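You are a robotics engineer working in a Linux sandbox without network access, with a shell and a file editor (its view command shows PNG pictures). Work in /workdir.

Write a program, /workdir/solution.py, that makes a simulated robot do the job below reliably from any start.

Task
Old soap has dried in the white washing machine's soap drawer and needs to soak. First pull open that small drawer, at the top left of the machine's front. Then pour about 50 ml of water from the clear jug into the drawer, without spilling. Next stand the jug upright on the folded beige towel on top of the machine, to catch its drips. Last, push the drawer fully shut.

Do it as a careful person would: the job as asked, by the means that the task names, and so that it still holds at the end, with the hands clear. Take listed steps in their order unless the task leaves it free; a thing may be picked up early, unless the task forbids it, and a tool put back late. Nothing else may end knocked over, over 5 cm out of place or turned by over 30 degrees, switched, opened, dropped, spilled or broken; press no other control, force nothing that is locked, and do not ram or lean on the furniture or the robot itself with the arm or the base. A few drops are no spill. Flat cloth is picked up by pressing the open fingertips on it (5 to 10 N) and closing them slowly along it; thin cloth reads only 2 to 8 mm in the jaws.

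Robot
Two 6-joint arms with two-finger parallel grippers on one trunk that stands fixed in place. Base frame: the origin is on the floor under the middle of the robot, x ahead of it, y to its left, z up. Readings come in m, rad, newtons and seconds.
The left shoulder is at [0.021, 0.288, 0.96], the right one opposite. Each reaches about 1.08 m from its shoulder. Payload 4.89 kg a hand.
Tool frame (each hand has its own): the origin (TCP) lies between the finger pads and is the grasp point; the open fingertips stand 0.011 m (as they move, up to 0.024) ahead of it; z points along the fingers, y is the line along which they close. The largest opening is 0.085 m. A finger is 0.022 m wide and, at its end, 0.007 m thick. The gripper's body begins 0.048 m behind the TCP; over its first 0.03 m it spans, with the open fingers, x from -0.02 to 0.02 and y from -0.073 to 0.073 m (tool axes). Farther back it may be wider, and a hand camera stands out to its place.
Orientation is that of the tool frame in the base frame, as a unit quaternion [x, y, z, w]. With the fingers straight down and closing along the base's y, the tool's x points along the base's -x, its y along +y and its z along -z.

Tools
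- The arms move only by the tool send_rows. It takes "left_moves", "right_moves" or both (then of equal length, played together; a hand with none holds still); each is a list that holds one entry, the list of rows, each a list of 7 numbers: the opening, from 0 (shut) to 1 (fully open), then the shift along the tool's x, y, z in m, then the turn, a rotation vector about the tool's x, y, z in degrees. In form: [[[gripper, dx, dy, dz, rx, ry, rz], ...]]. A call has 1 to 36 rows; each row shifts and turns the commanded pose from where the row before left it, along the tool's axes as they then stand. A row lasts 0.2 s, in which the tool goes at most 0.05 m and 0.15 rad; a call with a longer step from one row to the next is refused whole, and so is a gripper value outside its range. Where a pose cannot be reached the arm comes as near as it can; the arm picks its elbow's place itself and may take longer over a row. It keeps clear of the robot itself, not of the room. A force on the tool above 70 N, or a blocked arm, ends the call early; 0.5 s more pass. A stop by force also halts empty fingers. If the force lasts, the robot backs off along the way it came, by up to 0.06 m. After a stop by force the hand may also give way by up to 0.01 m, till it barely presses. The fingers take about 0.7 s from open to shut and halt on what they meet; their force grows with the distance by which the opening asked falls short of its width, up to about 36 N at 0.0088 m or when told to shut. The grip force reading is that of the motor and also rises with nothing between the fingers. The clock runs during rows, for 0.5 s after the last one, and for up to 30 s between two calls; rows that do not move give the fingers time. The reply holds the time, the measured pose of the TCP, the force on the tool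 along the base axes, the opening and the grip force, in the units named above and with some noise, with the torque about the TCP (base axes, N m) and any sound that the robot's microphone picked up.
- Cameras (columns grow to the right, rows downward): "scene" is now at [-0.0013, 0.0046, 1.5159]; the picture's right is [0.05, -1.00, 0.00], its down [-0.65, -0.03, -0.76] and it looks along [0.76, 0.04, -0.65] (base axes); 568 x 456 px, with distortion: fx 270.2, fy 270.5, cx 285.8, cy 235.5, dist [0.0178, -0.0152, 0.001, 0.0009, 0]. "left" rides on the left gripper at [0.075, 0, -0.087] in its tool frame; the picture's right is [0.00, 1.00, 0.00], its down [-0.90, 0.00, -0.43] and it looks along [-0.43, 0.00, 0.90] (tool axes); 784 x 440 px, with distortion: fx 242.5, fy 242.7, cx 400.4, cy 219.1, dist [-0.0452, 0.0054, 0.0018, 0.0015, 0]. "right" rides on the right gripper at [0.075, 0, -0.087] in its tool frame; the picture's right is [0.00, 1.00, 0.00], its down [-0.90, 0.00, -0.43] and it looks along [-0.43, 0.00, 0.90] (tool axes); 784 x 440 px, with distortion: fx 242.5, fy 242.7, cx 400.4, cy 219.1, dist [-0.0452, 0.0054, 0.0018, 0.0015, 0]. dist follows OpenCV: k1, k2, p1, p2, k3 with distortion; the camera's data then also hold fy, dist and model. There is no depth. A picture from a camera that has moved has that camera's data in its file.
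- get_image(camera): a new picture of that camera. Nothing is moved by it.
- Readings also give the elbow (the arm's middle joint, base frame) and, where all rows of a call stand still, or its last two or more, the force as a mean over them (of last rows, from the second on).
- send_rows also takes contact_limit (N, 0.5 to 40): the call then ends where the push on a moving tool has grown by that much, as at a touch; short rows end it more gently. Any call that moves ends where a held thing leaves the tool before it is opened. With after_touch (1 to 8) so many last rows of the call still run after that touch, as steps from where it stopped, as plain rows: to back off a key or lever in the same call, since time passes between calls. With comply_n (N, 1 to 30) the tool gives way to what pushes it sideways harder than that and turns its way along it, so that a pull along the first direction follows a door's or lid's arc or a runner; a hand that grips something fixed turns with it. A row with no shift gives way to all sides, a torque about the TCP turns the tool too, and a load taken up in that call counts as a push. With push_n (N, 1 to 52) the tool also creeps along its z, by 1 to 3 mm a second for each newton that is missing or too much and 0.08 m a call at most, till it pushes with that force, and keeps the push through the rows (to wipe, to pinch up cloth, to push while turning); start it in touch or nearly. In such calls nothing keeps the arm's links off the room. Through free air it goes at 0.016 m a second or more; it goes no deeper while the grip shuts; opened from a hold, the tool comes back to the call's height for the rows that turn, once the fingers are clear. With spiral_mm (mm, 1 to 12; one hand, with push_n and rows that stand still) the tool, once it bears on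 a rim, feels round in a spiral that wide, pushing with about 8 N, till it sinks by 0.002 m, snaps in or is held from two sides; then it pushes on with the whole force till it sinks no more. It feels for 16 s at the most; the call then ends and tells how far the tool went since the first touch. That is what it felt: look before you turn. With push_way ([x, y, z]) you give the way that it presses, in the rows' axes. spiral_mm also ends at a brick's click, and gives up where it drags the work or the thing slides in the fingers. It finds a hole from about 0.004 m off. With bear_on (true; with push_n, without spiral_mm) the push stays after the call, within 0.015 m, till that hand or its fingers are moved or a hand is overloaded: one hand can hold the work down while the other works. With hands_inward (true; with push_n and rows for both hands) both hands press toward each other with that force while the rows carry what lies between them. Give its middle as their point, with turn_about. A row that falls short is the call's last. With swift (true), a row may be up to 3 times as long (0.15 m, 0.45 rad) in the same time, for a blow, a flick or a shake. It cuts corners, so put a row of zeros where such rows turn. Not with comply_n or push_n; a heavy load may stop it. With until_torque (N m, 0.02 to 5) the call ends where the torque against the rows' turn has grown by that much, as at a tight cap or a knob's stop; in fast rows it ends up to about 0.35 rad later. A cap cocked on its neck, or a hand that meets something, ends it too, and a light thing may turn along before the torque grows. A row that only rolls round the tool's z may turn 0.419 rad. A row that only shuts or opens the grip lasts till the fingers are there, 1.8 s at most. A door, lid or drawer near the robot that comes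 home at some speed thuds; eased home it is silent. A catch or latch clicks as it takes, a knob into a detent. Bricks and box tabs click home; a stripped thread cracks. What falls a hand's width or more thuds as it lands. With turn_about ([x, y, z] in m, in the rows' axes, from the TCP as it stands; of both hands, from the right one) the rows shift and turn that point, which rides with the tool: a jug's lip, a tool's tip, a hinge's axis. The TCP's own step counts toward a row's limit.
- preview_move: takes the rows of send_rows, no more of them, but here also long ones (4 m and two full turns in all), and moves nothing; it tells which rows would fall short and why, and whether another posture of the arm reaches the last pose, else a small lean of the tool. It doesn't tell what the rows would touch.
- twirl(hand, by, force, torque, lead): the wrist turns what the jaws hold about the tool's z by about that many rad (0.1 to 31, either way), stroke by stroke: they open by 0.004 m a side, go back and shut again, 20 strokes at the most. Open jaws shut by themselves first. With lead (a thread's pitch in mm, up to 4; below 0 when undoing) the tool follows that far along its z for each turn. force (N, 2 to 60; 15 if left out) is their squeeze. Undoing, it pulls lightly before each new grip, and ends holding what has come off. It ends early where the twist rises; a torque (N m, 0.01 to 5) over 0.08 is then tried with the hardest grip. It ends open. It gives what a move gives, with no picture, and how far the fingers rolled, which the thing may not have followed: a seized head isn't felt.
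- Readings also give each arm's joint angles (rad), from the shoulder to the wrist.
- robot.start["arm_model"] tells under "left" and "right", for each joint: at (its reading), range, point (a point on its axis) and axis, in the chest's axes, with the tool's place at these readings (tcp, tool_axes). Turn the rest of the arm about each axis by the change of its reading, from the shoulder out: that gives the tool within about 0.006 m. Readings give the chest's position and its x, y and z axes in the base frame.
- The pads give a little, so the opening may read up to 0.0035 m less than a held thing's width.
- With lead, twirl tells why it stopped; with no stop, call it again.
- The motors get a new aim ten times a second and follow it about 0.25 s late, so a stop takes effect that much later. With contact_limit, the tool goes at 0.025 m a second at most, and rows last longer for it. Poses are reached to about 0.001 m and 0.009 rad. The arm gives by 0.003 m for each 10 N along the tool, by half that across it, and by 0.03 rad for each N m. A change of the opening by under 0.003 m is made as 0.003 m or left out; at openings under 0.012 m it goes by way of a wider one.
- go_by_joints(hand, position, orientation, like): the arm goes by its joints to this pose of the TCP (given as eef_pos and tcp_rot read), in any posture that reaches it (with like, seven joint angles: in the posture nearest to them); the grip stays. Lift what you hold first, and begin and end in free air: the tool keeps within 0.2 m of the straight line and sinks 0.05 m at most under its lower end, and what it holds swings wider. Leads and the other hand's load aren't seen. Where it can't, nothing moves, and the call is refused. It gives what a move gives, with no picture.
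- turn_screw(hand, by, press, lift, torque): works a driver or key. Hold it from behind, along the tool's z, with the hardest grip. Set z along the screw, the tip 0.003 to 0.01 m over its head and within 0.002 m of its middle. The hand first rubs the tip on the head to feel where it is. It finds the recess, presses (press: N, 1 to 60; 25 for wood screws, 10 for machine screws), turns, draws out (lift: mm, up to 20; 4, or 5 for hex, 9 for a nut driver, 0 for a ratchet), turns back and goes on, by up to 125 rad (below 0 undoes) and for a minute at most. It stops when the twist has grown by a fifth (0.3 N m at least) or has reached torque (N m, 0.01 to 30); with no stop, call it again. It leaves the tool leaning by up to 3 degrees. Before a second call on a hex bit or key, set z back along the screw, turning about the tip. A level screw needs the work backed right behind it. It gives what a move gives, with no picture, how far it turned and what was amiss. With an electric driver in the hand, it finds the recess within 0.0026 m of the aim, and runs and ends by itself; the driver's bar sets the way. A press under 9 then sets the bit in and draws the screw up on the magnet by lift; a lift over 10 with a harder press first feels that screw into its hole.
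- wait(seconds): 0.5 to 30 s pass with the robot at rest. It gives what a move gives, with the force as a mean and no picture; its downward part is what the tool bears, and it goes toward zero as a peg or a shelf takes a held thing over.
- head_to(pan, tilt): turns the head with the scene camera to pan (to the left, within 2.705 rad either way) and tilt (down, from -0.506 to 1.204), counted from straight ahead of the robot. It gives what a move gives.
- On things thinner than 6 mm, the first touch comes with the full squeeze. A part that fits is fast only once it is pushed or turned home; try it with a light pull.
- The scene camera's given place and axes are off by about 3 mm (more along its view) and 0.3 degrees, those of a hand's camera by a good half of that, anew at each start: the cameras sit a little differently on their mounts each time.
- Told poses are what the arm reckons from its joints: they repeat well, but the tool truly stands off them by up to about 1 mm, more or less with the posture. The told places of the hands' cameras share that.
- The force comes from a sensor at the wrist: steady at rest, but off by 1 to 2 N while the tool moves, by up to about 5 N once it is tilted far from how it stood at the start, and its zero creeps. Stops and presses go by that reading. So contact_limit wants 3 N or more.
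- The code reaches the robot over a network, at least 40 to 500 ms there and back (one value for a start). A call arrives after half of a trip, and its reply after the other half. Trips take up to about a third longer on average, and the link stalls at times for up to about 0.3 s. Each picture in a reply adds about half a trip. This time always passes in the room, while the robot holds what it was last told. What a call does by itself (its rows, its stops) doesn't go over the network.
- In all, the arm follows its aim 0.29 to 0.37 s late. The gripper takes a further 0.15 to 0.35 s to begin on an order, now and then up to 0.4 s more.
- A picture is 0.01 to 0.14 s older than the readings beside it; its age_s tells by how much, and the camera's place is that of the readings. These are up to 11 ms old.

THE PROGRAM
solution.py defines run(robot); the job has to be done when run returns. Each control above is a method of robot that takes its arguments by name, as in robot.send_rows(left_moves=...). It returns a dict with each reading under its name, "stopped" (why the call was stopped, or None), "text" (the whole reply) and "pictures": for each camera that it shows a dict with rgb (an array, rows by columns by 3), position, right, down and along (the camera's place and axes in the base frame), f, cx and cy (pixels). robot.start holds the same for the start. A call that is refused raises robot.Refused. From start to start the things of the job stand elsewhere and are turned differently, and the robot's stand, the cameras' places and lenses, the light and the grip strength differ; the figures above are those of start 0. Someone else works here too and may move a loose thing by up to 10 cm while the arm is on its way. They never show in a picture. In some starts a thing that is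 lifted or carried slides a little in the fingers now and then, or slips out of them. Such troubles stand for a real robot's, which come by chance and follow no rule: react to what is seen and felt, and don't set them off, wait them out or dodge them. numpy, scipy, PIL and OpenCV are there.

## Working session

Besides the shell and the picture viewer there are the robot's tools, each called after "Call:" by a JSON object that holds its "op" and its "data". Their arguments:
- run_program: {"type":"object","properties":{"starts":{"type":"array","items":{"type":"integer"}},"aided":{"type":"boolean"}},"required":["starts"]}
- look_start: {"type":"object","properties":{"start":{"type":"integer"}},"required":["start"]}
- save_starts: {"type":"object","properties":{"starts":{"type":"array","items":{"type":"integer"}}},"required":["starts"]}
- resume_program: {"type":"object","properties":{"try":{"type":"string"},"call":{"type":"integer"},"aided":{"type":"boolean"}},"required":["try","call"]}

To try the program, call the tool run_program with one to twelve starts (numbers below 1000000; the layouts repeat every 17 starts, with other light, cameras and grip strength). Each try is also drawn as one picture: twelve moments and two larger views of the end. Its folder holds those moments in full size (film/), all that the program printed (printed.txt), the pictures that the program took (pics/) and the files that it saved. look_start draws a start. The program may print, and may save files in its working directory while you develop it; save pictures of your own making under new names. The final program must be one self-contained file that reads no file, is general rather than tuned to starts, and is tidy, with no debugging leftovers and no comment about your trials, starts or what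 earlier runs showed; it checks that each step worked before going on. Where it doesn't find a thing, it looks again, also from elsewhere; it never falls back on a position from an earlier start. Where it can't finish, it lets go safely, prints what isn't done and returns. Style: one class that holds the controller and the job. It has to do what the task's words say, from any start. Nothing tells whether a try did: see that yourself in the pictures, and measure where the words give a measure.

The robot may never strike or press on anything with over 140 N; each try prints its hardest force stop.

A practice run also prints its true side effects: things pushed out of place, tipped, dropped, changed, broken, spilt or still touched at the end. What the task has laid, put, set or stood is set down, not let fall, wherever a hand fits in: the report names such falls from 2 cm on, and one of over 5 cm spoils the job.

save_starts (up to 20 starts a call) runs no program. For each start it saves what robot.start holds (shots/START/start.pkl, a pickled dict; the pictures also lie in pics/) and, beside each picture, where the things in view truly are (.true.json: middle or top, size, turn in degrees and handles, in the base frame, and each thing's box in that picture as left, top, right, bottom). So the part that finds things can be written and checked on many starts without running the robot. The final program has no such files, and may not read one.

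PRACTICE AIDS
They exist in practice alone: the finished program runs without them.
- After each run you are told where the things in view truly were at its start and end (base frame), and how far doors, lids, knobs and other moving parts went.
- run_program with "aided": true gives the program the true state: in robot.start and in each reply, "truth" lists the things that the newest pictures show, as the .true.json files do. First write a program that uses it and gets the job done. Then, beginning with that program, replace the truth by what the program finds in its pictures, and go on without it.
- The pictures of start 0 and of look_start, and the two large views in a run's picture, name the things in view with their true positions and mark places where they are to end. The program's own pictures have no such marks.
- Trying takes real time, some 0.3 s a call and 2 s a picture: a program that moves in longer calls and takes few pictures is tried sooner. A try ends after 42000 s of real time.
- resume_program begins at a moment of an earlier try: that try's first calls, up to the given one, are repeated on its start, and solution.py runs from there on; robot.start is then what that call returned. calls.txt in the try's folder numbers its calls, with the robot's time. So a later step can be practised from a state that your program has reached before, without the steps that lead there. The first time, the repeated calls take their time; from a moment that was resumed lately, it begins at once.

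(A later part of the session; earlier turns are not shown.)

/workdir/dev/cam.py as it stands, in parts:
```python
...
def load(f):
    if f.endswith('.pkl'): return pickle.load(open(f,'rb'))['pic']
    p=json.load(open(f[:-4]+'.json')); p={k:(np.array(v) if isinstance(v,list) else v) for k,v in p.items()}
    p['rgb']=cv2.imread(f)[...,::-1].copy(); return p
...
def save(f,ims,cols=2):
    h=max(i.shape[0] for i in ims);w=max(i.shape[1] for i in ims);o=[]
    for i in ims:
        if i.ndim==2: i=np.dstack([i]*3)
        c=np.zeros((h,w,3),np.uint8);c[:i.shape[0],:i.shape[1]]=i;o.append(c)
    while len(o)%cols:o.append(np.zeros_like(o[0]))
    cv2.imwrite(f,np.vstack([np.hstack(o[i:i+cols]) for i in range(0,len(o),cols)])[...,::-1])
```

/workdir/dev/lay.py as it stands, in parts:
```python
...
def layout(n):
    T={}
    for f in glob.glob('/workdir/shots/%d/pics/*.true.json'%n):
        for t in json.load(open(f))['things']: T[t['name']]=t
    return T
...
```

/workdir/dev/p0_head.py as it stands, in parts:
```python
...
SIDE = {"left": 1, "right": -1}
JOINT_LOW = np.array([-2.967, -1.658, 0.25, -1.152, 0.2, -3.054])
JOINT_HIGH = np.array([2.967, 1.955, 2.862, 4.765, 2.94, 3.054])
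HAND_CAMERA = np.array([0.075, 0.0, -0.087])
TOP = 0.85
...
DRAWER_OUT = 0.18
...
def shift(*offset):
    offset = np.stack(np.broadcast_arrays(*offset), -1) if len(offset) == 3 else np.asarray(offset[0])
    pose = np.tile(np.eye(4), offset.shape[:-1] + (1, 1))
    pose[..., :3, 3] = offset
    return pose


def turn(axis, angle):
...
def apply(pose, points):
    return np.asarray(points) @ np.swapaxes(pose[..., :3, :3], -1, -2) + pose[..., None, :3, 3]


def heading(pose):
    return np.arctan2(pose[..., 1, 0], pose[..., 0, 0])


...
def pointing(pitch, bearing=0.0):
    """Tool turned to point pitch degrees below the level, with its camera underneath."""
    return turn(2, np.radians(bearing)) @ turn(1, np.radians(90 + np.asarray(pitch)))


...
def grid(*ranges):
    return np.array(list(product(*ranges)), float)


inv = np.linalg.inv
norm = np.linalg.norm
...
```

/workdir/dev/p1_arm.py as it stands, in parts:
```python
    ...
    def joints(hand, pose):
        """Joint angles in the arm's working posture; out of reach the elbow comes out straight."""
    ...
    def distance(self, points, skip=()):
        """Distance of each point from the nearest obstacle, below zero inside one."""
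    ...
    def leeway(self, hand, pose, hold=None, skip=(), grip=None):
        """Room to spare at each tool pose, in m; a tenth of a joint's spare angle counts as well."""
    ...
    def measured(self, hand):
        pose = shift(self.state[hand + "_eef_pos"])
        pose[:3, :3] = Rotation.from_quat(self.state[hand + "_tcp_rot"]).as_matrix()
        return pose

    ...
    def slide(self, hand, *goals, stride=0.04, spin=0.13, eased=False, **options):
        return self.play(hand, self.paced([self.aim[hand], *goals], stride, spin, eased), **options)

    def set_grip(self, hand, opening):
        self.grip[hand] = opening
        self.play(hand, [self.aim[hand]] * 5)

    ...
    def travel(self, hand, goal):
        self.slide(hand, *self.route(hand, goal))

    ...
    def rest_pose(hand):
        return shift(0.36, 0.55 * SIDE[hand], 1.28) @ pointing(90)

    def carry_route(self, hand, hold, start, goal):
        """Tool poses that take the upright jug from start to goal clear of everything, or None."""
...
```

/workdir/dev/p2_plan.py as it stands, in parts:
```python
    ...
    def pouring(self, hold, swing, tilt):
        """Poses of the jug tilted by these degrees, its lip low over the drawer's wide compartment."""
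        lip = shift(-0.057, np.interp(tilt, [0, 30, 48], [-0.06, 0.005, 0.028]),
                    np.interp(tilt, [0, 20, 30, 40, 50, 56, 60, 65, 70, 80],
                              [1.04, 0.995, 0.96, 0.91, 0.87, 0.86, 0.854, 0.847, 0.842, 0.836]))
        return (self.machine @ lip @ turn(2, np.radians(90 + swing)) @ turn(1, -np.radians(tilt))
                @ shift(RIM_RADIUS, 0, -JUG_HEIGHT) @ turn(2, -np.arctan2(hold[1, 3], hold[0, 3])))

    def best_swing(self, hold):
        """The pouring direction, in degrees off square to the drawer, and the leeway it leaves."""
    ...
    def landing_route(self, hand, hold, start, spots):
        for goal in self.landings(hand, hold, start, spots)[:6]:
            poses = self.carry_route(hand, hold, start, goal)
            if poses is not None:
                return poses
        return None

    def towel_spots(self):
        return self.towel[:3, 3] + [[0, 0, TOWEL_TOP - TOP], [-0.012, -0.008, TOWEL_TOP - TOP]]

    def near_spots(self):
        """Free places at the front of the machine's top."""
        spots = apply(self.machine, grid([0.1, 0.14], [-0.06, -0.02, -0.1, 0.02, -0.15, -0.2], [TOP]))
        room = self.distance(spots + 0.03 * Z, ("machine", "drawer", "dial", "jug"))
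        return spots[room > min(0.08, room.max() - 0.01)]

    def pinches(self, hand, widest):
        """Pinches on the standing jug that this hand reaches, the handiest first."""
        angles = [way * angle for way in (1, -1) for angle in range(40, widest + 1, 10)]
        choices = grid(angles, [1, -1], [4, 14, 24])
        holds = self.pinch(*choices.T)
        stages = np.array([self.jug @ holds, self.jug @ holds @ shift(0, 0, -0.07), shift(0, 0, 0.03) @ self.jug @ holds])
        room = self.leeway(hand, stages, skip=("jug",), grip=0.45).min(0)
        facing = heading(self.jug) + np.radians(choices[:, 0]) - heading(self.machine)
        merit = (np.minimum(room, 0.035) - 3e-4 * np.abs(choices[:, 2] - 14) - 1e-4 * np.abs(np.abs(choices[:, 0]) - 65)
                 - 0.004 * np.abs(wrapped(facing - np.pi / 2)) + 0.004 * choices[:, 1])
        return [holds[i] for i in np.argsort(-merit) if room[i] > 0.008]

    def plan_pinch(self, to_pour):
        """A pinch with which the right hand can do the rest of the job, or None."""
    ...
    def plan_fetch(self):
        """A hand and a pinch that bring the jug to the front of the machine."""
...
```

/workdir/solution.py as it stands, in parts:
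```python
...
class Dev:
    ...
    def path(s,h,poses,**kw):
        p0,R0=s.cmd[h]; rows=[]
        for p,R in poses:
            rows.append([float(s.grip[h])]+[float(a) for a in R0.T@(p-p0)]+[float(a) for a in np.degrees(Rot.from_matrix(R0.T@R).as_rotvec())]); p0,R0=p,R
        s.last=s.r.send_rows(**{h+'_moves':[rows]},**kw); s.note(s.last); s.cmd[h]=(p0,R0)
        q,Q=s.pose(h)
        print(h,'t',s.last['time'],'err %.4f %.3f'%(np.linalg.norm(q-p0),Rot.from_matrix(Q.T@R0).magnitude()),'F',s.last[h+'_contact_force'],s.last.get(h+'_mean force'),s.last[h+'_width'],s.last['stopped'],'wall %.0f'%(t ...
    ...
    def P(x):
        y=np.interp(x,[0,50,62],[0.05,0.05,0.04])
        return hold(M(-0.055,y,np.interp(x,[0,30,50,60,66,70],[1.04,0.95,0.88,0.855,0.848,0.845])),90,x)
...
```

```bash
cd /workdir; cat > dev/p5_job.py <<'E'
    # ---- The drawer ----

    def in_machine(self, hand):
        return (inv(self.machine) @ self.measured(hand))[:3, 3]

    def pull_by_grip(self):
        """Pinches the drawer's grip and draws it out as far as the trunk leaves room for the wrist."""
        level = pointing(2, 15) @ turn(2, -np.pi / 2)
        before = self.machine @ shift(-self.opening - 0.04, 0, 0.7545) @ level
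        inward = self.machine[:3, 0]
        self.grip["right"] = 0.55
        self.travel("right", before)
        if not self.slide("right", shift(0.06 * inward) @ before, contact_limit=4):
            self.slide("right", before)
            return
        self.slide("right", shift(-0.004 * inward) @ self.aim["right"])
        self.set_grip("right", 0)
        if 0.015 < self.state["right_width"] < 0.035:
            wrist = (self.aim["right"] @ shift(0, 0, -0.242))[0, 3]
            pull = np.clip(wrist - 0.252, 0.05, 0.085)
            self.slide("right", shift(-pull * inward) @ self.aim["right"], stride=0.01)
            self.opening += pull
        self.set_grip("right", 0.55)
        clear = shift(-0.028 * inward) @ self.aim["right"]
        self.slide("right", clear, shift(0.1 * Z) @ clear, shift(0.15 * Z) @ clear @ turn(0, -0.3))

    def pull_by_wall(self):
        """Hooks the shut fingers behind the drawer's front and draws it the rest of the way."""
        def at(opening, height):
            return self.machine @ shift(0.057 - opening, 0.039, height) @ pointing(85)

        self.grip["right"] = 0
        self.travel("right", at(self.opening - 0.01, 0.92))
        self.slide("right", at(self.opening - 0.01, 0.87))
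        if not self.slide("right", at(self.opening - 0.01, 0.818), contact_limit=5):
            self.slide("right", at(DRAWER_OUT, 0.818), stride=0.01)
            self.slide("right", at(DRAWER_OUT - 0.012, 0.818))
            self.opening = DRAWER_OUT
        self.slide("right", shift(0.1 * Z) @ self.aim["right"])

    def open_drawer(self):
        for _ in range(6):
            if self.opening < 0.055:
                self.pull_by_grip()
            else:
                self.pull_by_wall()
            self.inspect_drawer()
            if self.opening > DRAWER_OUT - 0.015:
                return
        raise RuntimeError("the drawer does not come out")

    def shut_drawer(self):
        def at(depth):
            return self.machine @ shift(depth, 0, 0.806) @ pointing(60)

        for _ in range(3):
            self.grip["right"] = 0
            self.travel("right", shift(0.06 * Z) @ at(-self.opening - 0.03))
            self.slide("right", at(-self.opening - 0.03))
            self.slide("right", at(-0.012), stride=0.016, eased=True)
            for _ in range(4):
                self.slide("right", at(0.02), stride=0.003, contact_limit=10)
                if self.in_machine("right")[0] > -0.003:
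                    break
            self.opening = 0.0
            self.slide("right", at(-0.05), shift(0.06 * Z) @ at(-0.06))
            self.inspect_drawer()
            if self.opening < 0.004:
                return
        raise RuntimeError("the drawer does not go home")

    # ---- The jug ----

    def weight(self, hand):
        self.state = self.robot.wait(seconds=0.5)
        return -self.state[hand + "_mean force"][2]

    def take(self, hand, hold):
        """Pinches the jug and lifts it a little. Tells whether it hangs in the hand."""
        planned = self.jug
        self.grip[hand] = 0.45
        self.travel(hand, planned @ hold @ shift(0, 0, -0.07))
        if not self.jug_still_there(hand):
            return False
        self.slide(hand, self.jug @ hold @ shift(0, 0, -0.05))
        if self.slide(hand, self.jug @ hold, contact_limit=4) or not self.jug_still_there(hand):
            self.withdraw(hand)
            return False
        self.slide(hand, self.jug @ hold)
        self.empty_weight = self.weight(hand)
        self.set_grip(hand, 0)
        self.holder, self.hold = hand, hold
        self.slide(hand, shift(0.025 * Z) @ self.aim[hand], stride=0.01)
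        if self.weight(hand) - self.empty_weight < 1.5:
            self.release()
            return False
        self.check_hold()
        return True

    def withdraw(self, hand):
        self.slide(hand, self.aim[hand] @ shift(0, 0, -0.07), stride=0.025)

    def release(self):
        hand = self.holder
        self.jug = shift(*self.held_jug()[:2, 3], TOP) @ turn(2, heading(self.held_jug()))
        self.holder = self.hold = None
        self.set_grip(hand, 0.45)
        self.withdraw(hand)

    def held_jug(self):
        return self.aim[self.holder] @ inv(self.hold)

    def carry(self, poses):
        if poses is None:
            raise RuntimeError("there is no clear way for the jug")
        self.slide(self.holder, *poses, stride=0.035, spin=0.11, eased=True)

    def set_down(self):
        """Lowers the jug till what is under it bears its weight, and lets go."""
        hand = self.holder
        full = self.weight(hand)
        self.slide(hand, shift(-0.012 * Z) @ self.aim[hand], stride=0.006)
        self.slide(hand, shift(-0.09 * Z) @ self.aim[hand], stride=0.003, contact_limit=3)
        for _ in range(5):
            if full - self.weight(hand) > 3.5:
                break
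            self.slide(hand, shift(-0.002 * Z) @ self.aim[hand])
        self.release()

    def fetch(self):
        """Brings a jug that stands too far off for the right hand to the front of the machine."""
        hand, hold = self.plan_fetch()
        if hand == "left":
            self.travel("right", self.rest_pose("right"))
        if self.take(hand, hold):
            self.carry(self.landing_route(hand, self.hold, self.held_jug(), self.near_spots()))
            self.set_down()
        self.travel(hand, self.rest_pose(hand))

    def pick_up(self, to_pour):
        for _ in range(6):
            self.find_jug()
            hold = self.plan_pinch(to_pour)
            if hold is None:
                self.fetch()
            elif self.take("right", hold):
                return
        raise RuntimeError("the jug could not be picked up")

    def pour(self):
        self.pick_up(True)
        swing = self.best_swing(self.hold)[0]
        self.carry(self.carry_route("right", self.hold, self.held_jug(), self.pouring(self.hold, swing, 0)))
        self.check_hold()

    def stand_on_towel(self):
        self.find_towel()
        self.carry(self.landing_route("right", self.hold, self.held_jug(), self.towel_spots()))
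        self.check_hold()
        self.set_down()
        self.check_stand()

    def rest(self):
        for hand in SIDE:
            self.travel(hand, self.rest_pose(hand))

    def run(self):
        self.survey()
        self.open_drawer()
        self.pour()
        self.stand_on_towel()
        self.shut_drawer()
        self.rest()

E
cat > dev/p4_tmp.py <<'E'
    def look(self, camera):
        return self.robot.get_image(camera=camera)["pictures"][camera]

    @staticmethod
    def viewpoint(target, distance, slope, bearing):
        """Tool pose whose camera looks down at the target by slope degrees, clear of the fingers."""
        return (shift(target) @ pointing(slope, bearing) @ shift(0, 0, -distance)
                @ turn(1, np.radians(7)) @ shift(-HAND_CAMERA))

    def look_at(self, hand, target, bearing):
        """A hand camera's picture of the target from about this bearing."""
        choices = grid([0.26, 0.32, 0.39, 0.47], [60, 50, 40], bearing + np.array([0, -15, 15]))
        poses = np.array([self.viewpoint(target, *choice) for choice in choices])
        clear = np.flatnonzero(self.leeway(hand, poses, grip=1.0) > 0.025)
        if not len(clear):
            return None
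        self.grip[hand] = 1.0
        self.travel(hand, poses[clear[0]])
        return self.look(hand)

E
cat > dev/w_data.py <<'E'

import pickle, time
np.set_printoptions(precision=4, suppress=True, linewidth=200)
class Dev(SoapDrawerJob):
    def __init__(s, robot):
        super().__init__(robot); s.T={}; s.n=0; s.tag=''; s.t0=time.time(); s.note(robot.start)
    def note(s, rep):
        for t in rep.get('truth') or []: s.T[t['name']]=t
    def play(s, hand, poses, **kw):
        try: r=super().play(hand, poses, **kw)
        finally:
            st=s.state; print('  %s t%.1f w%.0f n%d'%(hand,st['time'],time.time()-s.t0,len(poses)), s.in_machine(hand) if s.machine is not None else '', 'F',st[hand+'_contact_force'],'w',st[hand+'_width'],kw,st['stopped'] or '',[l for l in st['text'].split('\n') if 'ound' in l] or '')
        return r
    def look(s, camera):
        rep=s.robot.get_image(camera=camera); s.note(rep); s.n+=1; p=rep['pictures'][camera]
        pickle.dump(dict(pic=p,truth=dict(s.T),state={k:v for k,v in s.state.items() if k!='pictures'},aim=dict(s.aim),grip=dict(s.grip),hold=s.hold,holder=s.holder,machine=s.machine,opening=s.opening,jug=s.jug,towel=s.towel,bottle=s.bottle),open('shot_%02d_%s_%s.pkl'%(s.n,s.tag,camera),'wb'))
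        return p
    def true_jug(s):
        j=s.T['water jug']; return shift(*j['centre'][:2],TOP)@turn(2,np.radians(j['yaw']+180))@shift(-0.024,0,0)
    def true_towel(s):
        t=s.T['folded hand towel']; return shift(*t['centre'][:2],TOP)@turn(2,np.radians(t['yaw']))
    def survey(s):
        for h in SIDE: s.slide(h,shift(0,0,1.28-s.aim[h][2,3])@s.aim[h],s.rest_pose(h))
        s.tag='survey'; p=s.look('scene'); print(list(s.T))
        dr=s.T['washing machine soap drawer']; ax=np.array(dr['axis']); s.machine=shift(*dr['handles'][0][:2],0)@turn(2,np.arctan2(-ax[1],-ax[0]))
        s.jug=s.true_jug(); s.towel=s.true_towel()
        rgb=p['rgb'].astype(float); m=(rgb[...,2]>1.5*rgb[...,1]+8)&(rgb[...,0]>1.15*rgb[...,1]+4)
        v,u=np.nonzero(m); d=np.array(p['along'])+(np.median(u)-p['cx'])/p['f']*np.array(p['right'])+(np.median(v)-p['cy'])/p['f']*np.array(p['down'])
        o=apply(inv(s.machine),[p['position']])[0]; d=s.machine[:3,:3].T@d; s.bottle=s.machine@shift(0.41,(o+d*(0.38-o[0])/d[0])[1],TOP)
        s.inspect_drawer()
    def inspect_drawer(s):
        s.tag='drawer'; s.grip['right']=1
        s.travel('right',s.machine@s.viewpoint([-0.04,-0.04,0.82],0.29,55,0)); s.look('right')
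        s.opening=s.T['washing machine soap drawer']['now']; print('opening',s.opening)
    def find_jug(s):
        s.tag='jug'; s.jug=s.true_jug(); c=s.jug[:3,3]+0.08*Z
        for b in (50,-5): s.look_at('right',c,b)
        s.jug=s.true_jug()
    def jug_still_there(s,hand):
        s.tag='near'; s.look(hand); j=s.true_jug(); moved=norm(j[:3,3]-s.jug[:3,3]); s.jug=j; print('moved',moved); return moved<0.01
    def check_hold(s):
        s.tag='held'; s.look(s.holder); print(s.T['water jug'], 'weight',s.weight(s.holder)-s.empty_weight, 'believed',s.held_jug()[:3,3])
    def find_towel(s):
        s.tag='towel'; s.look('scene'); s.towel=s.true_towel()
    def check_stand(s):
        s.tag='stand'; s.look('right'); s.look_at('right',s.jug[:3,3]+0.1*Z,10); print(s.T['water jug'],s.T['folded hand towel'])
def run(robot):
    d=Dev(robot); d.run(); d.tag='end'; d.look('scene')
E
sed -i 's/choices = grid(angles, \[1, -1\], \[4, 14, 24\])/choices = grid(angles, [1, -1], [4, 14, 24] if widest < 180 else [4, 14, 24, 34])/' dev/p2_plan.py
cat dev/p0_head.py dev/p1_arm.py dev/p2_plan.py dev/p4_tmp.py dev/p5_job.py dev/w_data.py > solution.py
cat > dev/fake.py <<'E'
import sys,pickle,os,time; sys.path.insert(0,'/workdir/dev')
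import lay
os.chdir('/tmp'); os.makedirs('fk',exist_ok=True); os.chdir('fk')
exec(open('/workdir/solution.py').read())
class Fake:
    Refused=ValueError
    def __init__(s,n):
        s.start=pickle.load(open('/workdir/shots/%d/start.pkl'%n,'rb')); s.T=lay.layout(n); s.start['truth']=list(s.T.values()); s.st=dict(s.start); s.st['stopped']=None; s.st['text']=''; s.t=0
    def send_rows(s,left_moves=None,right_moves=None,contact_limit=None):
        h='left' if left_moves else 'right'; P=shift(s.st[h+'_eef_pos']); P[:3,:3]=Rotation.from_quat(s.st[h+'_tcp_rot']).as_matrix(); s.st=dict(s.st,stopped=None)
        D=s.D; 
        for r in (left_moves or right_moves)[0]:
            assert norm(r[1:4])<=0.05 and norm(np.radians(r[4:]))<=0.15
            S=shift(r[1:4]); S[:3,:3]=Rotation.from_rotvec(r[4:],degrees=True).as_matrix(); P=P@S; s.st['time']+=0.2
            q=D.joints(h,P); assert (q>JOINT_LOW-0.15).all() and (q<JOINT_HIGH).all(),q
            if D.machine is not None and contact_limit:
                L=(inv(D.machine)@P)[:3,3]
                if (L[2]<0.81 and L[0]>-0.001) or (D.holder and (P@inv(D.hold))[2,3]<(0.9 if D.distance(P@inv(D.hold)[:,3:].T[:,:].T if 0 else (P@inv(D.hold))[None,:3,3],('jug','machine'))[0]<0.01 else 0.85)): s.st['stopped']='as asked'; break
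        s.st[h+'_eef_pos']=P[:3,3]; s.st[h+'_tcp_rot']=Rotation.from_matrix(P[:3,:3]).as_quat(); s.st[h+'_width']=0.024; s.st['time']+=0.5
        return s.st
    def wait(s,seconds):
        w=[0,0,-6 if s.D.holder and not s.st['stopped'] else 0]; return dict(s.st,**{'left_mean force':w,'right_mean force':w})
    def get_image(s,camera):
        D=s.D; s.T['washing machine soap drawer']['now']=D.opening
        if D.jug is not None: s.T['water jug'].update(centre=apply(D.jug,[[0.024,0,0.08]])[0],yaw=np.degrees(heading(D.jug))+180)
        return dict(pictures=s.start['pictures'],truth=list(s.T.values()))
import io,contextlib,traceback
for n in map(int,sys.argv[1:]):
    f=Fake(n); f.D=Dev(f); o=io.StringIO(); t0=time.time()
    try:
        with contextlib.redirect_stdout(o): f.D.run()
        print(n,'ok t%.0f cpu %.1f'%(f.st['time'],time.time()-t0))
    except Exception: print(n,o.getvalue()[-700:],traceback.format_exc()[-900:])
E
python3 dev/fake.py $(seq 0 16)
```

```text
0 ok t80 cpu 0.3
1 ok t79 cpu 0.3
2 ok t78 cpu 0.3
3 ok t78 cpu 0.5
4 ok t78 cpu 0.5
5 ok t83 cpu 0.5
6 ok t80 cpu 0.4
7 ok t87 cpu 0.6
8 ok t82 cpu 0.4
9 ok t79 cpu 0.4
10 ok t79 cpu 0.3
11 ok t77 cpu 0.4
12  t28.8 w0 n4 [-0.018  0.039  0.92 ] F [0.0, 0.0, 0.0] w 0.024 {}  
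  right t29.7 w0 n2 [-0.018  0.039  0.87 ] F [0.0, 0.0, 0.0] w 0.024 {}  
  right t30.6 w0 n2 [-0.018  0.039  0.818] F [0.0, 0.0, 0.0] w 0.024 {'contact_limit': 5}  
  right t33.3 w0 n11 [-0.123  0.039  0.818] F [0.0, 0.0, 0.0] w 0.024 {}  
  right t34.0 w0 n1 [-0.111  0.039  0.818] F [0.0, 0.0, 0.0] w 0.024 {}  
  right t35.1 w0 n3 [-0.111  0.039  0.918] F [0.0, 0.0, 0.0] w 0.024 {}  
  right t36.4 w0 n4 [-0.0993 -0.04    1.0159] F [0.0, 0.0, 0.0] w 0.024 {}  
opening 0.18
  right t38.5 w0 n8 [ 0.1711 -0.0862  1.0846] F [0.0, 0.0, 0.0] w 0.024 {}  
  right t40.2 w0 n6 [ 0.1472 -0.0332  1.0846] F [0.0, 0.0, 0.0] w 0.024 {}  
 Traceback (most recent call last):
  File "/workdir/dev/fake.py", line 31, in <module>
    with contextlib.redirect_stdout(o): f.D.run()
                                        ~~~~~~~^^
  File "<string>", line 550, in run
  File "<string>", line 531, in pour
  File "<string>", line 525, in pick_up
  File "<string>", line 512, in fetch
  File "<string>", line 359, in plan_fetch
RuntimeError: neither hand reaches the jug

13 ok t78 cpu 0.4
14 ok t76 cpu 0.4
15 ok t78 cpu 0.4
16 ok t79 cpu 0.3
```

```bash
cd /workdir; python3 - <<'E'
s=open('dev/p5_job.py').read()
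s=s.replace('''        hand, hold = self.plan_fetch()
        if hand == "left":
            self.travel("right", self.rest_pose("right"))
''','''        self.rest()
        hand, hold = self.plan_fetch()
''')
open('dev/p5_job.py','w').write(s)
E
cat dev/p0_head.py dev/p1_arm.py dev/p2_plan.py dev/p4_tmp.py dev/p5_job.py dev/w_data.py > solution.py; python3 dev/fake.py 12
```

```text
12 : array([0.955, 0.102, 0.93 ]), 'size': [0.155, 0.107, 0.16], 'yaw': np.float64(63.999999999999986), 'tilt': 0, 'foot_top_z': [0.85, 1.01], 'box': [306, 311, 377, 391]} weight 6 believed [0.9655 0.1236 0.875 ]
  left t231.1 w1 n6 [ 0.0839 -0.0113  1.019 ] F [0.0, 0.0, 0.0] w 0.024 {}  
  left t232.2 w1 n3 [ 0.0839 -0.0113  1.007 ] F [0.0, 0.0, 0.0] w 0.024 {}  
  left t233.7 w1 n31 [ 0.0839 -0.0113  0.9925] F [0.0, 0.0, 0.0] w 0.024 {'contact_limit': 3} as asked 
  left t235.2 w1 n5 [ 0.0839 -0.0113  0.9925] F [0.0, 0.0, 0.0] w 0.024 {}  
  left t236.3 w1 n3 [ 0.0562 -0.0179  1.0564] F [0.0, 0.0, 0.0] w 0.024 {}  
  left t240.6 w1 n19 [-0.3276  0.4582  1.28  ] F [0.0, 0.0, 0.0] w 0.024 {}  
 Traceback (most recent call last):
  File "/workdir/dev/fake.py", line 31, in <module>
    with contextlib.redirect_stdout(o): f.D.run()
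                                        ~~~~~~~^^
  File "<string>", line 549, in run
  File "<string>", line 530, in pour
  File "<string>", line 527, in pick_up
RuntimeError: the jug could not be picked up
```

Call:
{"op": "run_program", "data": {"starts": [24,29,19], "aided": true}}

```text
start 24: the program ran to its end; ended at 130 s after 66 calls; force stops 0; side effects: none; picture: runs/009_start24/film.png
truly, at the start (base frame, m): washing machine soap drawer middle [0.668, 0.16, 0.77], slid to 0.0 (shut 0.0, open 0.2); water jug middle [0.686, 0.114, 0.93], turned 134.0 degrees; folded hand towel middle [0.758, -0.212, 0.878], turned -73.0 degrees
truly, at the end (base frame, m): washing machine soap drawer middle [0.668, 0.16, 0.77], slid to 0.0 (shut 0.0, open 0.2); water jug middle [0.739, -0.208, 0.974], turned -11.0 degrees; folded hand towel middle [0.758, -0.212, 0.872], turned -73.0 degrees; aired towel middle [0.631, 0.76, 1.188], its own corners [[0.647, 0.627, 1.076], [0.628, 0.889, 1.079], [0.618, 0.883, 1.081], [0.64, 0.632, 1.084]], 7% lying open; microwave timer dial middle [0.389, 0.715, 0.948], turned to -0.0 degrees (shut 0.0, open 300.0); microwave door middle [0.158, 0.718, 0.992], turned to 0.0 degrees (shut 0.0, open 100.0)
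truly, parts that move: washing machine soap drawer slides from 0 (shut) to 200 (open) mm: 0 at the start, 0 to 179 on the way, 0 at the end; microwave timer dial turns from 0 (shut) to 300 (open) degrees: -0 at the start, -0 to -0 on the way, -0 at the end; microwave door turns from 0 (shut) to 100 (open) degrees: 0 at the start, 0 to 0 on the way, 0 at the end; washing machine program dial turns from 0 (shut) to 315 (open) degrees: -0 at the start, -0 to -0 on the way, -0 at the end; washing machine power button slides from 0 (shut) to 2 (open) mm: -0 at the start, -0 to -0 on the way, -0 at the end; washing machine door turns from 0 (shut) to 130 (open) degrees: 0 at the start, 0 to 0 on the way, 0 at the end; washing machine start button slides from 0 (shut) to 2 (open) mm: -0 at the start, -0 to -0 on the way, -0 at the end; microwave power dial turns from 0 (shut) to 180 (open) degrees: 180 at the start, 180 to 180 on the way, 180 at the end
}  
{'name': 'water jug', 'centre': [0.686, 0.118, 0.955], 'size': [0.155, 0.107, 0.16], 'yaw': 137.0, 'tilt': 1, 'foot_top_z': [0.874, 1.036]} weight 6.78 believed [0.6693 0.1313 0.875 ]
  right t82.6 w185 n36 [-0.0545  0.0465  1.0242] F [0.5, 0.4, -6.2] w 0.0057 {}  
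{'name': 'water jug', 'centre': [0.49, 0.147, 0.961], 'size': [0.155, 0.107, 0.16], 'yaw': -11.0, 'tilt': 1, 'foot_top_z': [0.88, 1.042]} weight 5.45 believed [0.5069 0.1418 0.88  ]
  right t89.7 w205 n21 [ 0.1585 -0.3315  1.0742] F [0.2, 0.5, -6.0] w 0.0057 {}  
{'name': 'water jug', 'centre': [0.74, -0.207, 1.011], 'size': [0.155, 0.107, 0.16], 'yaw': -11.0, 'tilt': 1, 'foot_top_z': [0.93, 1.092]} weight 5.34 believed [ 0.758 -0.212  0.93 ]
  right t94.0 w217 n3 [ 0.1582 -0.3323  1.0622] F [0.7, 0.3, -5.1] w 0.0057 {}  
  right t96.2 w222 n31 [ 0.1582 -0.3318  1.0486] F [0.7, 0.9, -5.1] w 0.006 {'contact_limit': 3} stopped in row 7 (right hand): the force on the tool changed by as much as was asked; the commanded pose now lies on the row's line, as far along as the tool got 
  right t98.5 w229 n1 [ 0.1578 -0.3316  1.0488] F [1.1, 0.7, 0.0] w 0.006 {}  
  right t103.1 w240 n5 [ 0.1579 -0.3316  1.0488] F [0.2, -0.2, 1.4] w 0.038 {}  
  right t104.6 w243 n3 [ 0.1407 -0.329   1.1148] F [0.6, 0.1, 0.3] w 0.038 {}  
  right t106.9 w248 n2 [ 0.1306 -0.3863  1.1249] F [0.9, 0.5, 0.8] w 0.0853 {}  
{'name': 'water jug', 'centre': [0.739, -0.208, 0.974], 'size': [0.155, 0.107, 0.16], 'yaw': -11.0, 'tilt': 0, 'foot_top_z': [0.894, 1.054]} {'name': 'folded hand towel', 'centre': [0.758, -0.212, 0.872], 'size': [0.238, 0.176, 0.055], 'yaw': -73.0, 'tilt': 0, 'foot_top_z': [0.844, 0.899]}
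  right t111.3 w258 n16 [-0.2094 -0.0001  0.8676] F [1.6, 0.5, 1.3] w 0.0 {}  
  right t112.7 w261 n2 [-0.2092  0.0002  0.8074] F [2.1, 0.9, 2.1] w 0.0 {}  
  right t117.4 w272 n19 [-0.0123  0.0003  0.8078] F [0.2, 1.4, 1.6] w 0.0 {}  
  right t119.6 w278 n11 [ 0.0016 -0.0001  0.8075] F [1.7, 1.3, 1.8] w 0.0 {'contact_limit': 10} stopped in row 8 (right hand): the force on the tool changed by as much as was asked; the commanded pose now lies on the row's line, as far along as the tool got 
  right t121.2 w281 n3 [-0.0606  0.0004  0.865 ] F [1.2, 1.0, 0.9] w 0.0 {}  
  right t123.0 w285 n5 [-0.1005 -0.0397  1.0156] F [1.5, 0.7, 0.2] w 0.0853 {}  
opening 0.0
  left t124.5 w288 n1 [-0.1619  0.4145  1.2802] F [0.2, 0.8, -0.3] w 0.0853 {}  
  right t129.8 w298 n22 [-0.2734 -0.679   1.2805] F [0.2, 0.2, -0.4] w 0.0853 {}

start 29: the program ran to its end; ended at 162 s after 94 calls; force stops 0; side effects: none; picture: runs/009_start29/film.png
truly, at the start (base frame, m): washing machine soap drawer middle [0.837, 0.133, 0.77], slid to 0.0 (shut 0.0, open 0.2); water jug middle [0.955, 0.102, 0.93], turned 64.0 degrees; folded hand towel middle [0.907, -0.181, 0.878], turned -7.0 degrees
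truly, at the end (base frame, m): washing machine soap drawer middle [0.837, 0.133, 0.77], slid to 0.0 (shut 0.0, open 0.2); water jug middle [0.889, -0.176, 0.974], turned -7.0 degrees; folded hand towel middle [0.907, -0.181, 0.872], turned -7.0 degrees; microwave door middle [0.327, 0.693, 0.992], turned to 0.0 degrees (shut 0.0, open 100.0); microwave timer dial middle [0.559, 0.689, 0.948], turned to -0.0 degrees (shut 0.0, open 300.0)
truly, parts that move: washing machine soap drawer slides from 0 (shut) to 200 (open) mm: 0 at the start, 0 to 180 on the way, 0 at the end; microwave door turns from 0 (shut) to 100 (open) degrees: 0 at the start, 0 to 0 on the way, 0 at the end; microwave power dial turns from 0 (shut) to 180 (open) degrees: 180 at the start, 180 to 180 on the way, 180 at the end; microwave timer dial turns from 0 (shut) to 300 (open) degrees: -0 at the start, -0 to -0 on the way, -0 at the end; washing machine program dial turns from 0 (shut) to 315 (open) degrees: -0 at the start, -0 to -0 on the way, -0 at the end; washing machine power button slides from 0 (shut) to 2 (open) mm: -0 at the start, -0 to -0 on the way, -0 at the end; washing machine door turns from 0 (shut) to 130 (open) degrees: 0 at the start, 0 to 0 on the way, 0 at the end; washing machine start button slides from 0 (shut) to 2 (open) mm: -0 at the start, -0 to -0 on the way, -0 at the end
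tre': [0.832, 0.062, 0.955], 'size': [0.155, 0.107, 0.16], 'yaw': 72.0, 'tilt': 1, 'foot_top_z': [0.874, 1.036]} weight 7.26 believed [0.8398 0.0789 0.875 ]
  right t121.5 w285 n20 [-0.0587  0.0454  1.0243] F [-0.7, -0.1, -5.8] w 0.0068 {}  
{'name': 'water jug', 'centre': [0.656, 0.119, 0.961], 'size': [0.155, 0.107, 0.16], 'yaw': -8.0, 'tilt': 1, 'foot_top_z': [0.879, 1.042]} weight 6.47 believed [0.6759 0.1148 0.88  ]
  right t127.2 w301 n19 [ 0.1438 -0.2712  1.0734] F [-0.8, -0.3, -6.5] w 0.0068 {}  
{'name': 'water jug', 'centre': [0.889, -0.176, 1.01], 'size': [0.155, 0.107, 0.16], 'yaw': -8.0, 'tilt': 1, 'foot_top_z': [0.928, 1.091]} weight 6.48 believed [ 0.907 -0.181  0.93 ]
  right t130.7 w310 n3 [ 0.1433 -0.271   1.062 ] F [-0.2, -0.9, -6.5] w 0.0068 {}  
  right t132.6 w315 n31 [ 0.1435 -0.2708  1.0491] F [-0.7, 0.2, -4.8] w 0.0068 {'contact_limit': 3} stopped in row 7 (right hand): the force on the tool changed by as much as was asked; the commanded pose now lies on the row's line, as far along as the tool got 
  right t134.5 w320 n1 [ 0.1432 -0.2705  1.0492] F [0.0, -0.2, -1.0] w 0.0068 {}  
  right t139.1 w331 n5 [ 0.1427 -0.27    1.0494] F [-0.4, -0.7, 0.9] w 0.0384 {}  
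  right t140.3 w334 n3 [ 0.1148 -0.2686  1.1109] F [-0.9, 0.2, 0.2] w 0.0384 {}  
  right t142.0 w337 n2 [ 0.1167 -0.3233  1.1252] F [-0.5, -0.5, 0.5] w 0.0853 {}  
{'name': 'water jug', 'centre': [0.889, -0.176, 0.974], 'size': [0.155, 0.107, 0.16], 'yaw': -7.0, 'tilt': 0, 'foot_top_z': [0.894, 1.054]} {'name': 'folded hand towel', 'centre': [0.907, -0.181, 0.872], 'size': [0.238, 0.176, 0.055], 'yaw': -7.0, 'tilt': 0, 'foot_top_z': [0.844, 0.9]}
  right t145.6 w345 n14 [-0.2103 -0.0007  0.8647] F [-0.4, 0.0, 1.0] w 0.0 {}  
  right t146.6 w348 n2 [-0.2096 -0.0007  0.8051] F [-0.7, -0.7, 1.0] w 0.0 {}  
  right t151.0 w359 n19 [-0.0122 -0.0011  0.8046] F [-1.8, -0.3, 1.0] w 0.0 {}  
  right t153.1 w365 n11 [ 0.0022 -0.0015  0.8047] F [-2.3, -0.9, 1.0] w 0.0 {'contact_limit': 10} stopped in row 8 (right hand): the force on the tool changed by as much as was asked; the commanded pose now lies on the row's line, as far along as the tool got 
  right t154.4 w368 n3 [-0.0602  0.0001  0.866 ] F [-0.7, -0.1, 0.1] w 0.0 {}  
  right t156.1 w371 n5 [-0.1001 -0.039   1.0149] F [-0.4, -0.2, -0.1] w 0.0853 {}  
opening 0.0
  left t157.0 w374 n1 [-0.3271  0.4583  1.2791] F [0.4, -0.6, -1.1] w 0.038 {}  
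  right t162.1 w383 n22 [-0.4418 -0.6321  1.2807] F [0.1, -0.5, 0.4] w 0.0853 {}

start 19: the program ran to its end; ended at 114 s after 66 calls; force stops 0; side effects: none; picture: runs/009_start19/film.png
truly, at the start (base frame, m): washing machine soap drawer middle [0.746, -0.005, 0.77], slid to 0.0 (shut 0.0, open 0.2); water jug middle [0.767, -0.142, 0.93], turned -51.0 degrees; folded hand towel middle [0.793, -0.41, 0.878], turned -7.0 degrees; washing machine power button middle [0.623, -0.328, 0.76], slid to -0.0 (shut 0.0, open 0.002); washing machine start button middle [0.611, -0.433, 0.76], slid to -0.0 (shut 0.0, open 0.002); washing machine program dial middle [0.633, -0.173, 0.776], turned to -0.0 degrees (shut 0.0, open 315.0)
truly, at the end (base frame, m): washing machine soap drawer middle [0.746, -0.005, 0.77], slid to 0.0 (shut 0.0, open 0.2); water jug middle [0.777, -0.398, 0.972], turned -33.0 degrees; folded hand towel middle [0.793, -0.41, 0.871], turned -7.0 degrees; microwave door middle [0.372, 0.652, 0.992], turned to 0.0 degrees (shut 0.0, open 100.0); microwave power dial middle [0.596, 0.598, 1.045], turned to 180.0 degrees (shut 0.0, open 180.0); microwave timer dial middle [0.596, 0.598, 0.948], turned to -0.0 degrees (shut 0.0, open 300.0)
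truly, parts that move: washing machine soap drawer slides from 0 (shut) to 200 (open) mm: 0 at the start, 0 to 179.4 on the way, 0 at the end; washing machine power button slides from 0 (shut) to 2 (open) mm: -0 at the start, -0 to -0 on the way, -0 at the end; washing machine start button slides from 0 (shut) to 2 (open) mm: -0 at the start, -0 to -0 on the way, -0 at the end; washing machine program dial turns from 0 (shut) to 315 (open) degrees: -0 at the start, -0 to -0 on the way, -0 at the end; microwave door turns from 0 (shut) to 100 (open) degrees: 0 at the start, 0 to 0 on the way, 0 at the end; microwave power dial turns from 0 (shut) to 180 (open) degrees: 180 at the start, 180 to 180 on the way, 180 at the end; microwave timer dial turns from 0 (shut) to 300 (open) degrees: -0 at the start, -0 to -0 on the way, -0 at the end; washing machine door turns from 0 (shut) to 130 (open) degrees: 0 at the start, 0 to 0 on the way, 0 at the end
centre': [0.77, -0.145, 0.955], 'size': [0.155, 0.107, 0.16], 'yaw': -47.0, 'tilt': 0, 'foot_top_z': [0.874, 1.035]} weight 7.01 believed [ 0.7821 -0.1607  0.875 ]
  right t69.8 w156 n12 [-0.0564  0.0441  1.0243] F [-0.3, -0.1, -6.4] w 0.0044 {}  
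{'name': 'water jug', 'centre': [0.568, 0.024, 0.961], 'size': [0.155, 0.107, 0.16], 'yaw': -33.0, 'tilt': 0, 'foot_top_z': [0.88, 1.041]} weight 6.27 believed [0.5846 0.0124 0.88  ]
  right t76.8 w177 n23 [ 0.2019 -0.3499  1.0731] F [-0.9, 0.4, -6.8] w 0.0044 {}  
{'name': 'water jug', 'centre': [0.777, -0.398, 1.009], 'size': [0.155, 0.107, 0.16], 'yaw': -33.0, 'tilt': 0, 'foot_top_z': [0.928, 1.09]} weight 6.57 believed [ 0.793 -0.41   0.93 ]
  right t80.6 w189 n3 [ 0.2018 -0.3501  1.0611] F [-0.2, 0.6, -6.0] w 0.0044 {}  
  right t82.6 w194 n31 [ 0.2016 -0.3502  1.049 ] F [-0.9, 0.4, -6.5] w 0.0044 {'contact_limit': 3} stopped in row 7 (right hand): the force on the tool changed by as much as was asked; the commanded pose now lies on the row's line, as far along as the tool got 
  right t84.7 w200 n1 [ 0.2024 -0.35    1.0492] F [-0.4, 1.3, -1.9] w 0.0044 {}  
  right t89.1 w211 n5 [ 0.2025 -0.35    1.0491] F [-0.7, 0.1, 0.3] w 0.038 {}  
  right t90.5 w214 n3 [ 0.1846 -0.3481  1.1153] F [-0.9, 0.1, -0.9] w 0.038 {}  
  right t92.7 w218 n3 [ 0.1749 -0.4091  1.1247] F [-0.6, 0.5, 0.0] w 0.0851 {}  
{'name': 'water jug', 'centre': [0.777, -0.398, 0.972], 'size': [0.155, 0.107, 0.16], 'yaw': -33.0, 'tilt': 0, 'foot_top_z': [0.892, 1.052]} {'name': 'folded hand towel', 'centre': [0.793, -0.41, 0.871], 'size': [0.238, 0.176, 0.055], 'yaw': -7.0, 'tilt': 0, 'foot_top_z': [0.844, 0.899]}
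  right t97.1 w229 n17 [-0.211  -0.0023  0.8657] F [-0.4, -0.2, -0.1] w 0.0 {}  
  right t98.3 w231 n2 [-0.2103 -0.0013  0.8059] F [-0.6, -0.3, 0.1] w 0.0 {}  
  right t102.9 w243 n19 [-0.0132 -0.0011  0.8062] F [-1.9, 0.8, -0.3] w 0.0 {}  
  right t105.0 w249 n11 [ 0.0003 -0.0013  0.8067] F [-0.8, 0.0, -0.8] w 0.0 {'contact_limit': 10} stopped in row 7 (right hand): the force on the tool changed by as much as was asked; the commanded pose now lies on the row's line, as far along as the tool got 
  right t106.3 w252 n3 [-0.0612  0.0002  0.8644] F [-0.7, -0.2, -0.1] w 0.0 {}  
  right t108.4 w256 n5 [-0.1003 -0.0406  1.0142] F [-0.4, -0.2, -0.2] w 0.0847 {}  
opening 0.0
  left t109.6 w259 n1 [-0.3444  0.4994  1.2799] F [-0.5, 0.2, -0.3] w 0.0851 {}  
  right t114.0 w267 n18 [-0.2143 -0.5939  1.2752] F [-0.3, 0.1, -0.1] w 0.0847 {}
```

```bash
cd /workdir; ls -la --time-style=full-iso runs/009_start*/printed.txt runs/009_start*/shot_01*; cat runs/009_start24/printed.txt | cut -c1-220 | head -48; ls runs/009_start29
```

```text
-rw-r--r-- 1 agent agent   5064 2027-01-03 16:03:45.772299584 +0000 runs/009_start19/printed.txt
-rw-r--r-- 1 agent agent 783032 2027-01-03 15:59:31.887893152 +0000 runs/009_start19/shot_01_survey_scene.pkl
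-rw-r--r-- 1 agent agent   4909 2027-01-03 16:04:16.779281889 +0000 runs/009_start24/printed.txt
-rw-r--r-- 1 agent agent 782709 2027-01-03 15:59:31.592206895 +0000 runs/009_start24/shot_01_survey_scene.pkl
-rw-r--r-- 1 agent agent   6727 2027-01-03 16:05:41.667308743 +0000 runs/009_start29/printed.txt
-rw-r--r-- 1 agent agent 782387 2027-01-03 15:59:32.127494448 +0000 runs/009_start29/shot_01_survey_scene.pkl
  left t3.0 w6 n11  F [0.2, 0.0, -0.5] w 0.0853 {}  
  right t6.3 w11 n12  F [0.9, 0.6, 0.0] w 0.0853 {}  
['washing machine soap drawer', 'water jug', 'folded hand towel', 'aired towel', 'microwave timer dial', 'microwave door']
  right t12.0 w22 n22 [-0.0998 -0.0398  1.0159] F [1.4, 0.9, 1.7] w 0.0853 {}  
opening 0.0
  right t16.9 w32 n17 [-0.0408  0.0003  0.7546] F [3.8, 1.6, 1.5] w 0.0473 {}  
  right t19.7 w38 n2 [0.0001 0.0001 0.7546] F [2.4, 1.1, 0.8] w 0.0473 {'contact_limit': 4} stopped in row 2 (right hand): the force on the tool changed by as much as was asked; the commanded pose now lies on the row's l
  right t20.8 w41 n1 [-0.0037  0.0001  0.7545] F [4.1, 1.6, 1.4] w 0.0473 {}  
  right t23.3 w46 n5 [-0.0041  0.0002  0.7555] F [4.4, 1.6, 3.7] w 0.0244 {}  
  right t26.0 w53 n9 [-0.0846 -0.0003  0.7551] F [5.9, -1.3, 5.0] w 0.0239 {}  
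  right t29.1 w60 n5 [-0.0849 -0.0004  0.7551] F [4.2, 1.4, 0.6] w 0.0468 {}  
  right t31.2 w64 n6 [-0.111   0.0008  0.9037] F [3.6, 1.6, 0.9] w 0.0468 {}  
  right t35.1 w72 n15 [-0.0968 -0.0392  1.0157] F [2.0, 1.5, 1.0] w 0.0853 {}  
opening 0.0811
  right t37.2 w76 n4 [-0.0117  0.0394  0.9198] F [0.2, 0.2, 0.6] w 0.0 {}  
  right t38.5 w79 n2 [-0.0114  0.0391  0.8691] F [0.3, -0.1, 1.0] w 0.0 {}  
  right t41.4 w86 n2 [-0.0113  0.0392  0.8177] F [0.5, 0.8, 0.5] w 0.0 {'contact_limit': 5}  
  right t44.5 w94 n11 [-0.121   0.0397  0.8176] F [1.4, 0.3, -0.5] w 0.0 {}  
  right t45.7 w97 n1 [-0.1095  0.0395  0.8179] F [0.2, 0.2, 0.5] w 0.0 {}  
  right t47.1 w100 n3 [-0.1092  0.0396  0.9181] F [0.3, 0.3, -0.8] w 0.0 {}  
  right t48.9 w104 n4 [-0.0973 -0.0393  1.0162] F [1.2, 0.9, 1.4] w 0.0853 {}  
opening 0.179
  right t51.6 w109 n7 [ 0.0862 -0.0519  1.1043] F [1.5, 0.6, 0.2] w 0.0853 {}  
  right t54.4 w116 n8 [ 0.0789 -0.0274  1.104 ] F [1.0, 0.8, 0.5] w 0.0853 {}  
  right t60.2 w127 n22 [ 0.0918 -0.0872  1.0617] F [-0.1, -0.5, -0.6] w 0.0385 {}  
moved 0.0
  right t61.6 w132 n1 [ 0.0872 -0.0839  1.0425] F [0.2, -1.0, 0.1] w 0.0385 {}  
  right t64.6 w137 n2 [ 0.0783 -0.0763  0.9942] F [-0.4, -0.2, -0.7] w 0.0385 {'contact_limit': 4}  
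moved 0.0
  right t66.2 w141 n1 [ 0.0784 -0.0764  0.9939] F [0.1, -0.7, -0.5] w 0.0385 {}  
  right t69.9 w149 n5 [ 0.0787 -0.0765  0.9938] F [0.0, -0.4, -0.5] w 0.0057 {}  
  right t71.6 w154 n3 [ 0.0788 -0.0766  1.0187] F [0.1, -0.5, -7.9] w 0.0057 {}  
{'name': 'water jug', 'centre': [0.686, 0.118, 0.955], 'size': [0.155, 0.107, 0.16], 'yaw': 137.0, 'tilt': 1, 'foot_top_z': [0.874, 1.036]} weight 6.78 believed [0.6693 0.1313 0.875 ]
  right t82.6 w185 n36 [-0.0545  0.0465  1.0242] F [0.5, 0.4, -6.2] w 0.0057 {}  
{'name': 'water jug', 'centre': [0.49, 0.147, 0.961], 'size': [0.155, 0.107, 0.16], 'yaw': -11.0, 'tilt': 1, 'foot_top_z': [0.88, 1.042]} weight 5.45 believed [0.5069 0.1418 0.88  ]
  right t89.7 w205 n21 [ 0.1585 -0.3315  1.0742] F [0.2, 0.5, -6.0] w 0.0057 {}  
{'name': 'water jug', 'centre': [0.74, -0.207, 1.011], 'size': [0.155, 0.107, 0.16], 'yaw': -11.0, 'tilt': 1, 'foot_top_z': [0.93, 1.092]} weight 5.34 believed [ 0.758 -0.212  0.93 ]
  right t94.0 w217 n3 [ 0.1582 -0.3323  1.0622] F [0.7, 0.3, -5.1] w 0.0057 {}  
  right t96.2 w222 n31 [ 0.1582 -0.3318  1.0486] F [0.7, 0.9, -5.1] w 0.006 {'contact_limit': 3} stopped in row 7 (right hand): the force on the tool changed by as much as was asked; the commanded pose now lies on the ro
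  right t98.5 w229 n1 [ 0.1578 -0.3316  1.0488] F [1.1, 0.7, 0.0] w 0.006 {}  
  right t103.1 w240 n5 [ 0.1579 -0.3316  1.0488] F [0.2, -0.2, 1.4] w 0.038 {}  
  right t104.6 w243 n3 [ 0.1407 -0.329   1.1148] F [0.6, 0.1, 0.3] w 0.038 {}  
  right t106.9 w248 n2 [ 0.1306 -0.3863  1.1249] F [0.9, 0.5, 0.8] w 0.0853 {}  
{'name': 'water jug', 'centre': [0.739, -0.208, 0.974], 'size': [0.155, 0.107, 0.16], 'yaw': -11.0, 'tilt': 0, 'foot_top_z': [0.894, 1.054]} {'name': 'folded hand towel', 'centre': [0.758, -0.212, 0.872], 'size': [0.238,
  right t111.3 w258 n16 [-0.2094 -0.0001  0.8676] F [1.6, 0.5, 1.3] w 0.0 {}  
  right t112.7 w261 n2 [-0.2092  0.0002  0.8074] F [2.1, 0.9, 2.1] w 0.0 {}  
  right t117.4 w272 n19 [-0.0123  0.0003  0.8078] F [0.2, 1.4, 1.6] w 0.0 {}  
  right t119.6 w278 n11 [ 0.0016 -0.0001  0.8075] F [1.7, 1.3, 1.8] w 0.0 {'contact_limit': 10} stopped in row 8 (right hand): the force on the tool changed by as much as was asked; the commanded pose now lies on the row
calls.txt
film
film.png
pics
printed.txt
shot_01_survey_scene.pkl
shot_02_drawer_right.pkl
shot_03_drawer_right.pkl
shot_04_drawer_right.pkl
shot_05_jug_right.pkl
shot_06_jug_right.pkl
shot_07_near_left.pkl
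shot_08_near_left.pkl
shot_09_held_left.pkl
shot_10_jug_right.pkl
shot_11_jug_right.pkl
shot_12_near_right.pkl
shot_13_near_right.pkl
shot_14_held_right.pkl
shot_15_held_right.pkl
shot_16_towel_scene.pkl
shot_17_held_right.pkl
shot_18_stand_right.pkl
shot_19_stand_right.pkl
shot_20_drawer_right.pkl
shot_21_end_scene.pkl
solution.py
```

```bash
cd /workdir; python3 - <<'E'
import sys,glob; sys.path.insert(0,'dev')
from cam import *
fs=sorted(glob.glob('runs/009_start24/shot_*.pkl')); print(fs)
save('/tmp/a.png',[load(f)['rgb'] for f in fs[:8]],2)
save('/tmp/b.png',[load(f)['rgb'] for f in fs[8:16]],2)
E
```

```text
['runs/009_start24/shot_01_survey_scene.pkl', 'runs/009_start24/shot_02_drawer_right.pkl', 'runs/009_start24/shot_03_drawer_right.pkl', 'runs/009_start24/shot_04_drawer_right.pkl', 'runs/009_start24/shot_05_jug_right.pkl', 'runs/009_start24/shot_06_jug_right.pkl', 'runs/009_start24/shot_07_near_right.pkl', 'runs/009_start24/shot_08_near_right.pkl', 'runs/009_start24/shot_09_held_right.pkl', 'runs/009_start24/shot_10_held_right.pkl', 'runs/009_start24/shot_11_towel_scene.pkl', 'runs/009_start24/shot_12_held_right.pkl', 'runs/009_start24/shot_13_stand_right.pkl', 'runs/009_start24/shot_14_stand_right.pkl', 'runs/009_start24/shot_15_drawer_right.pkl', 'runs/009_start24/shot_16_end_scene.pkl']
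```

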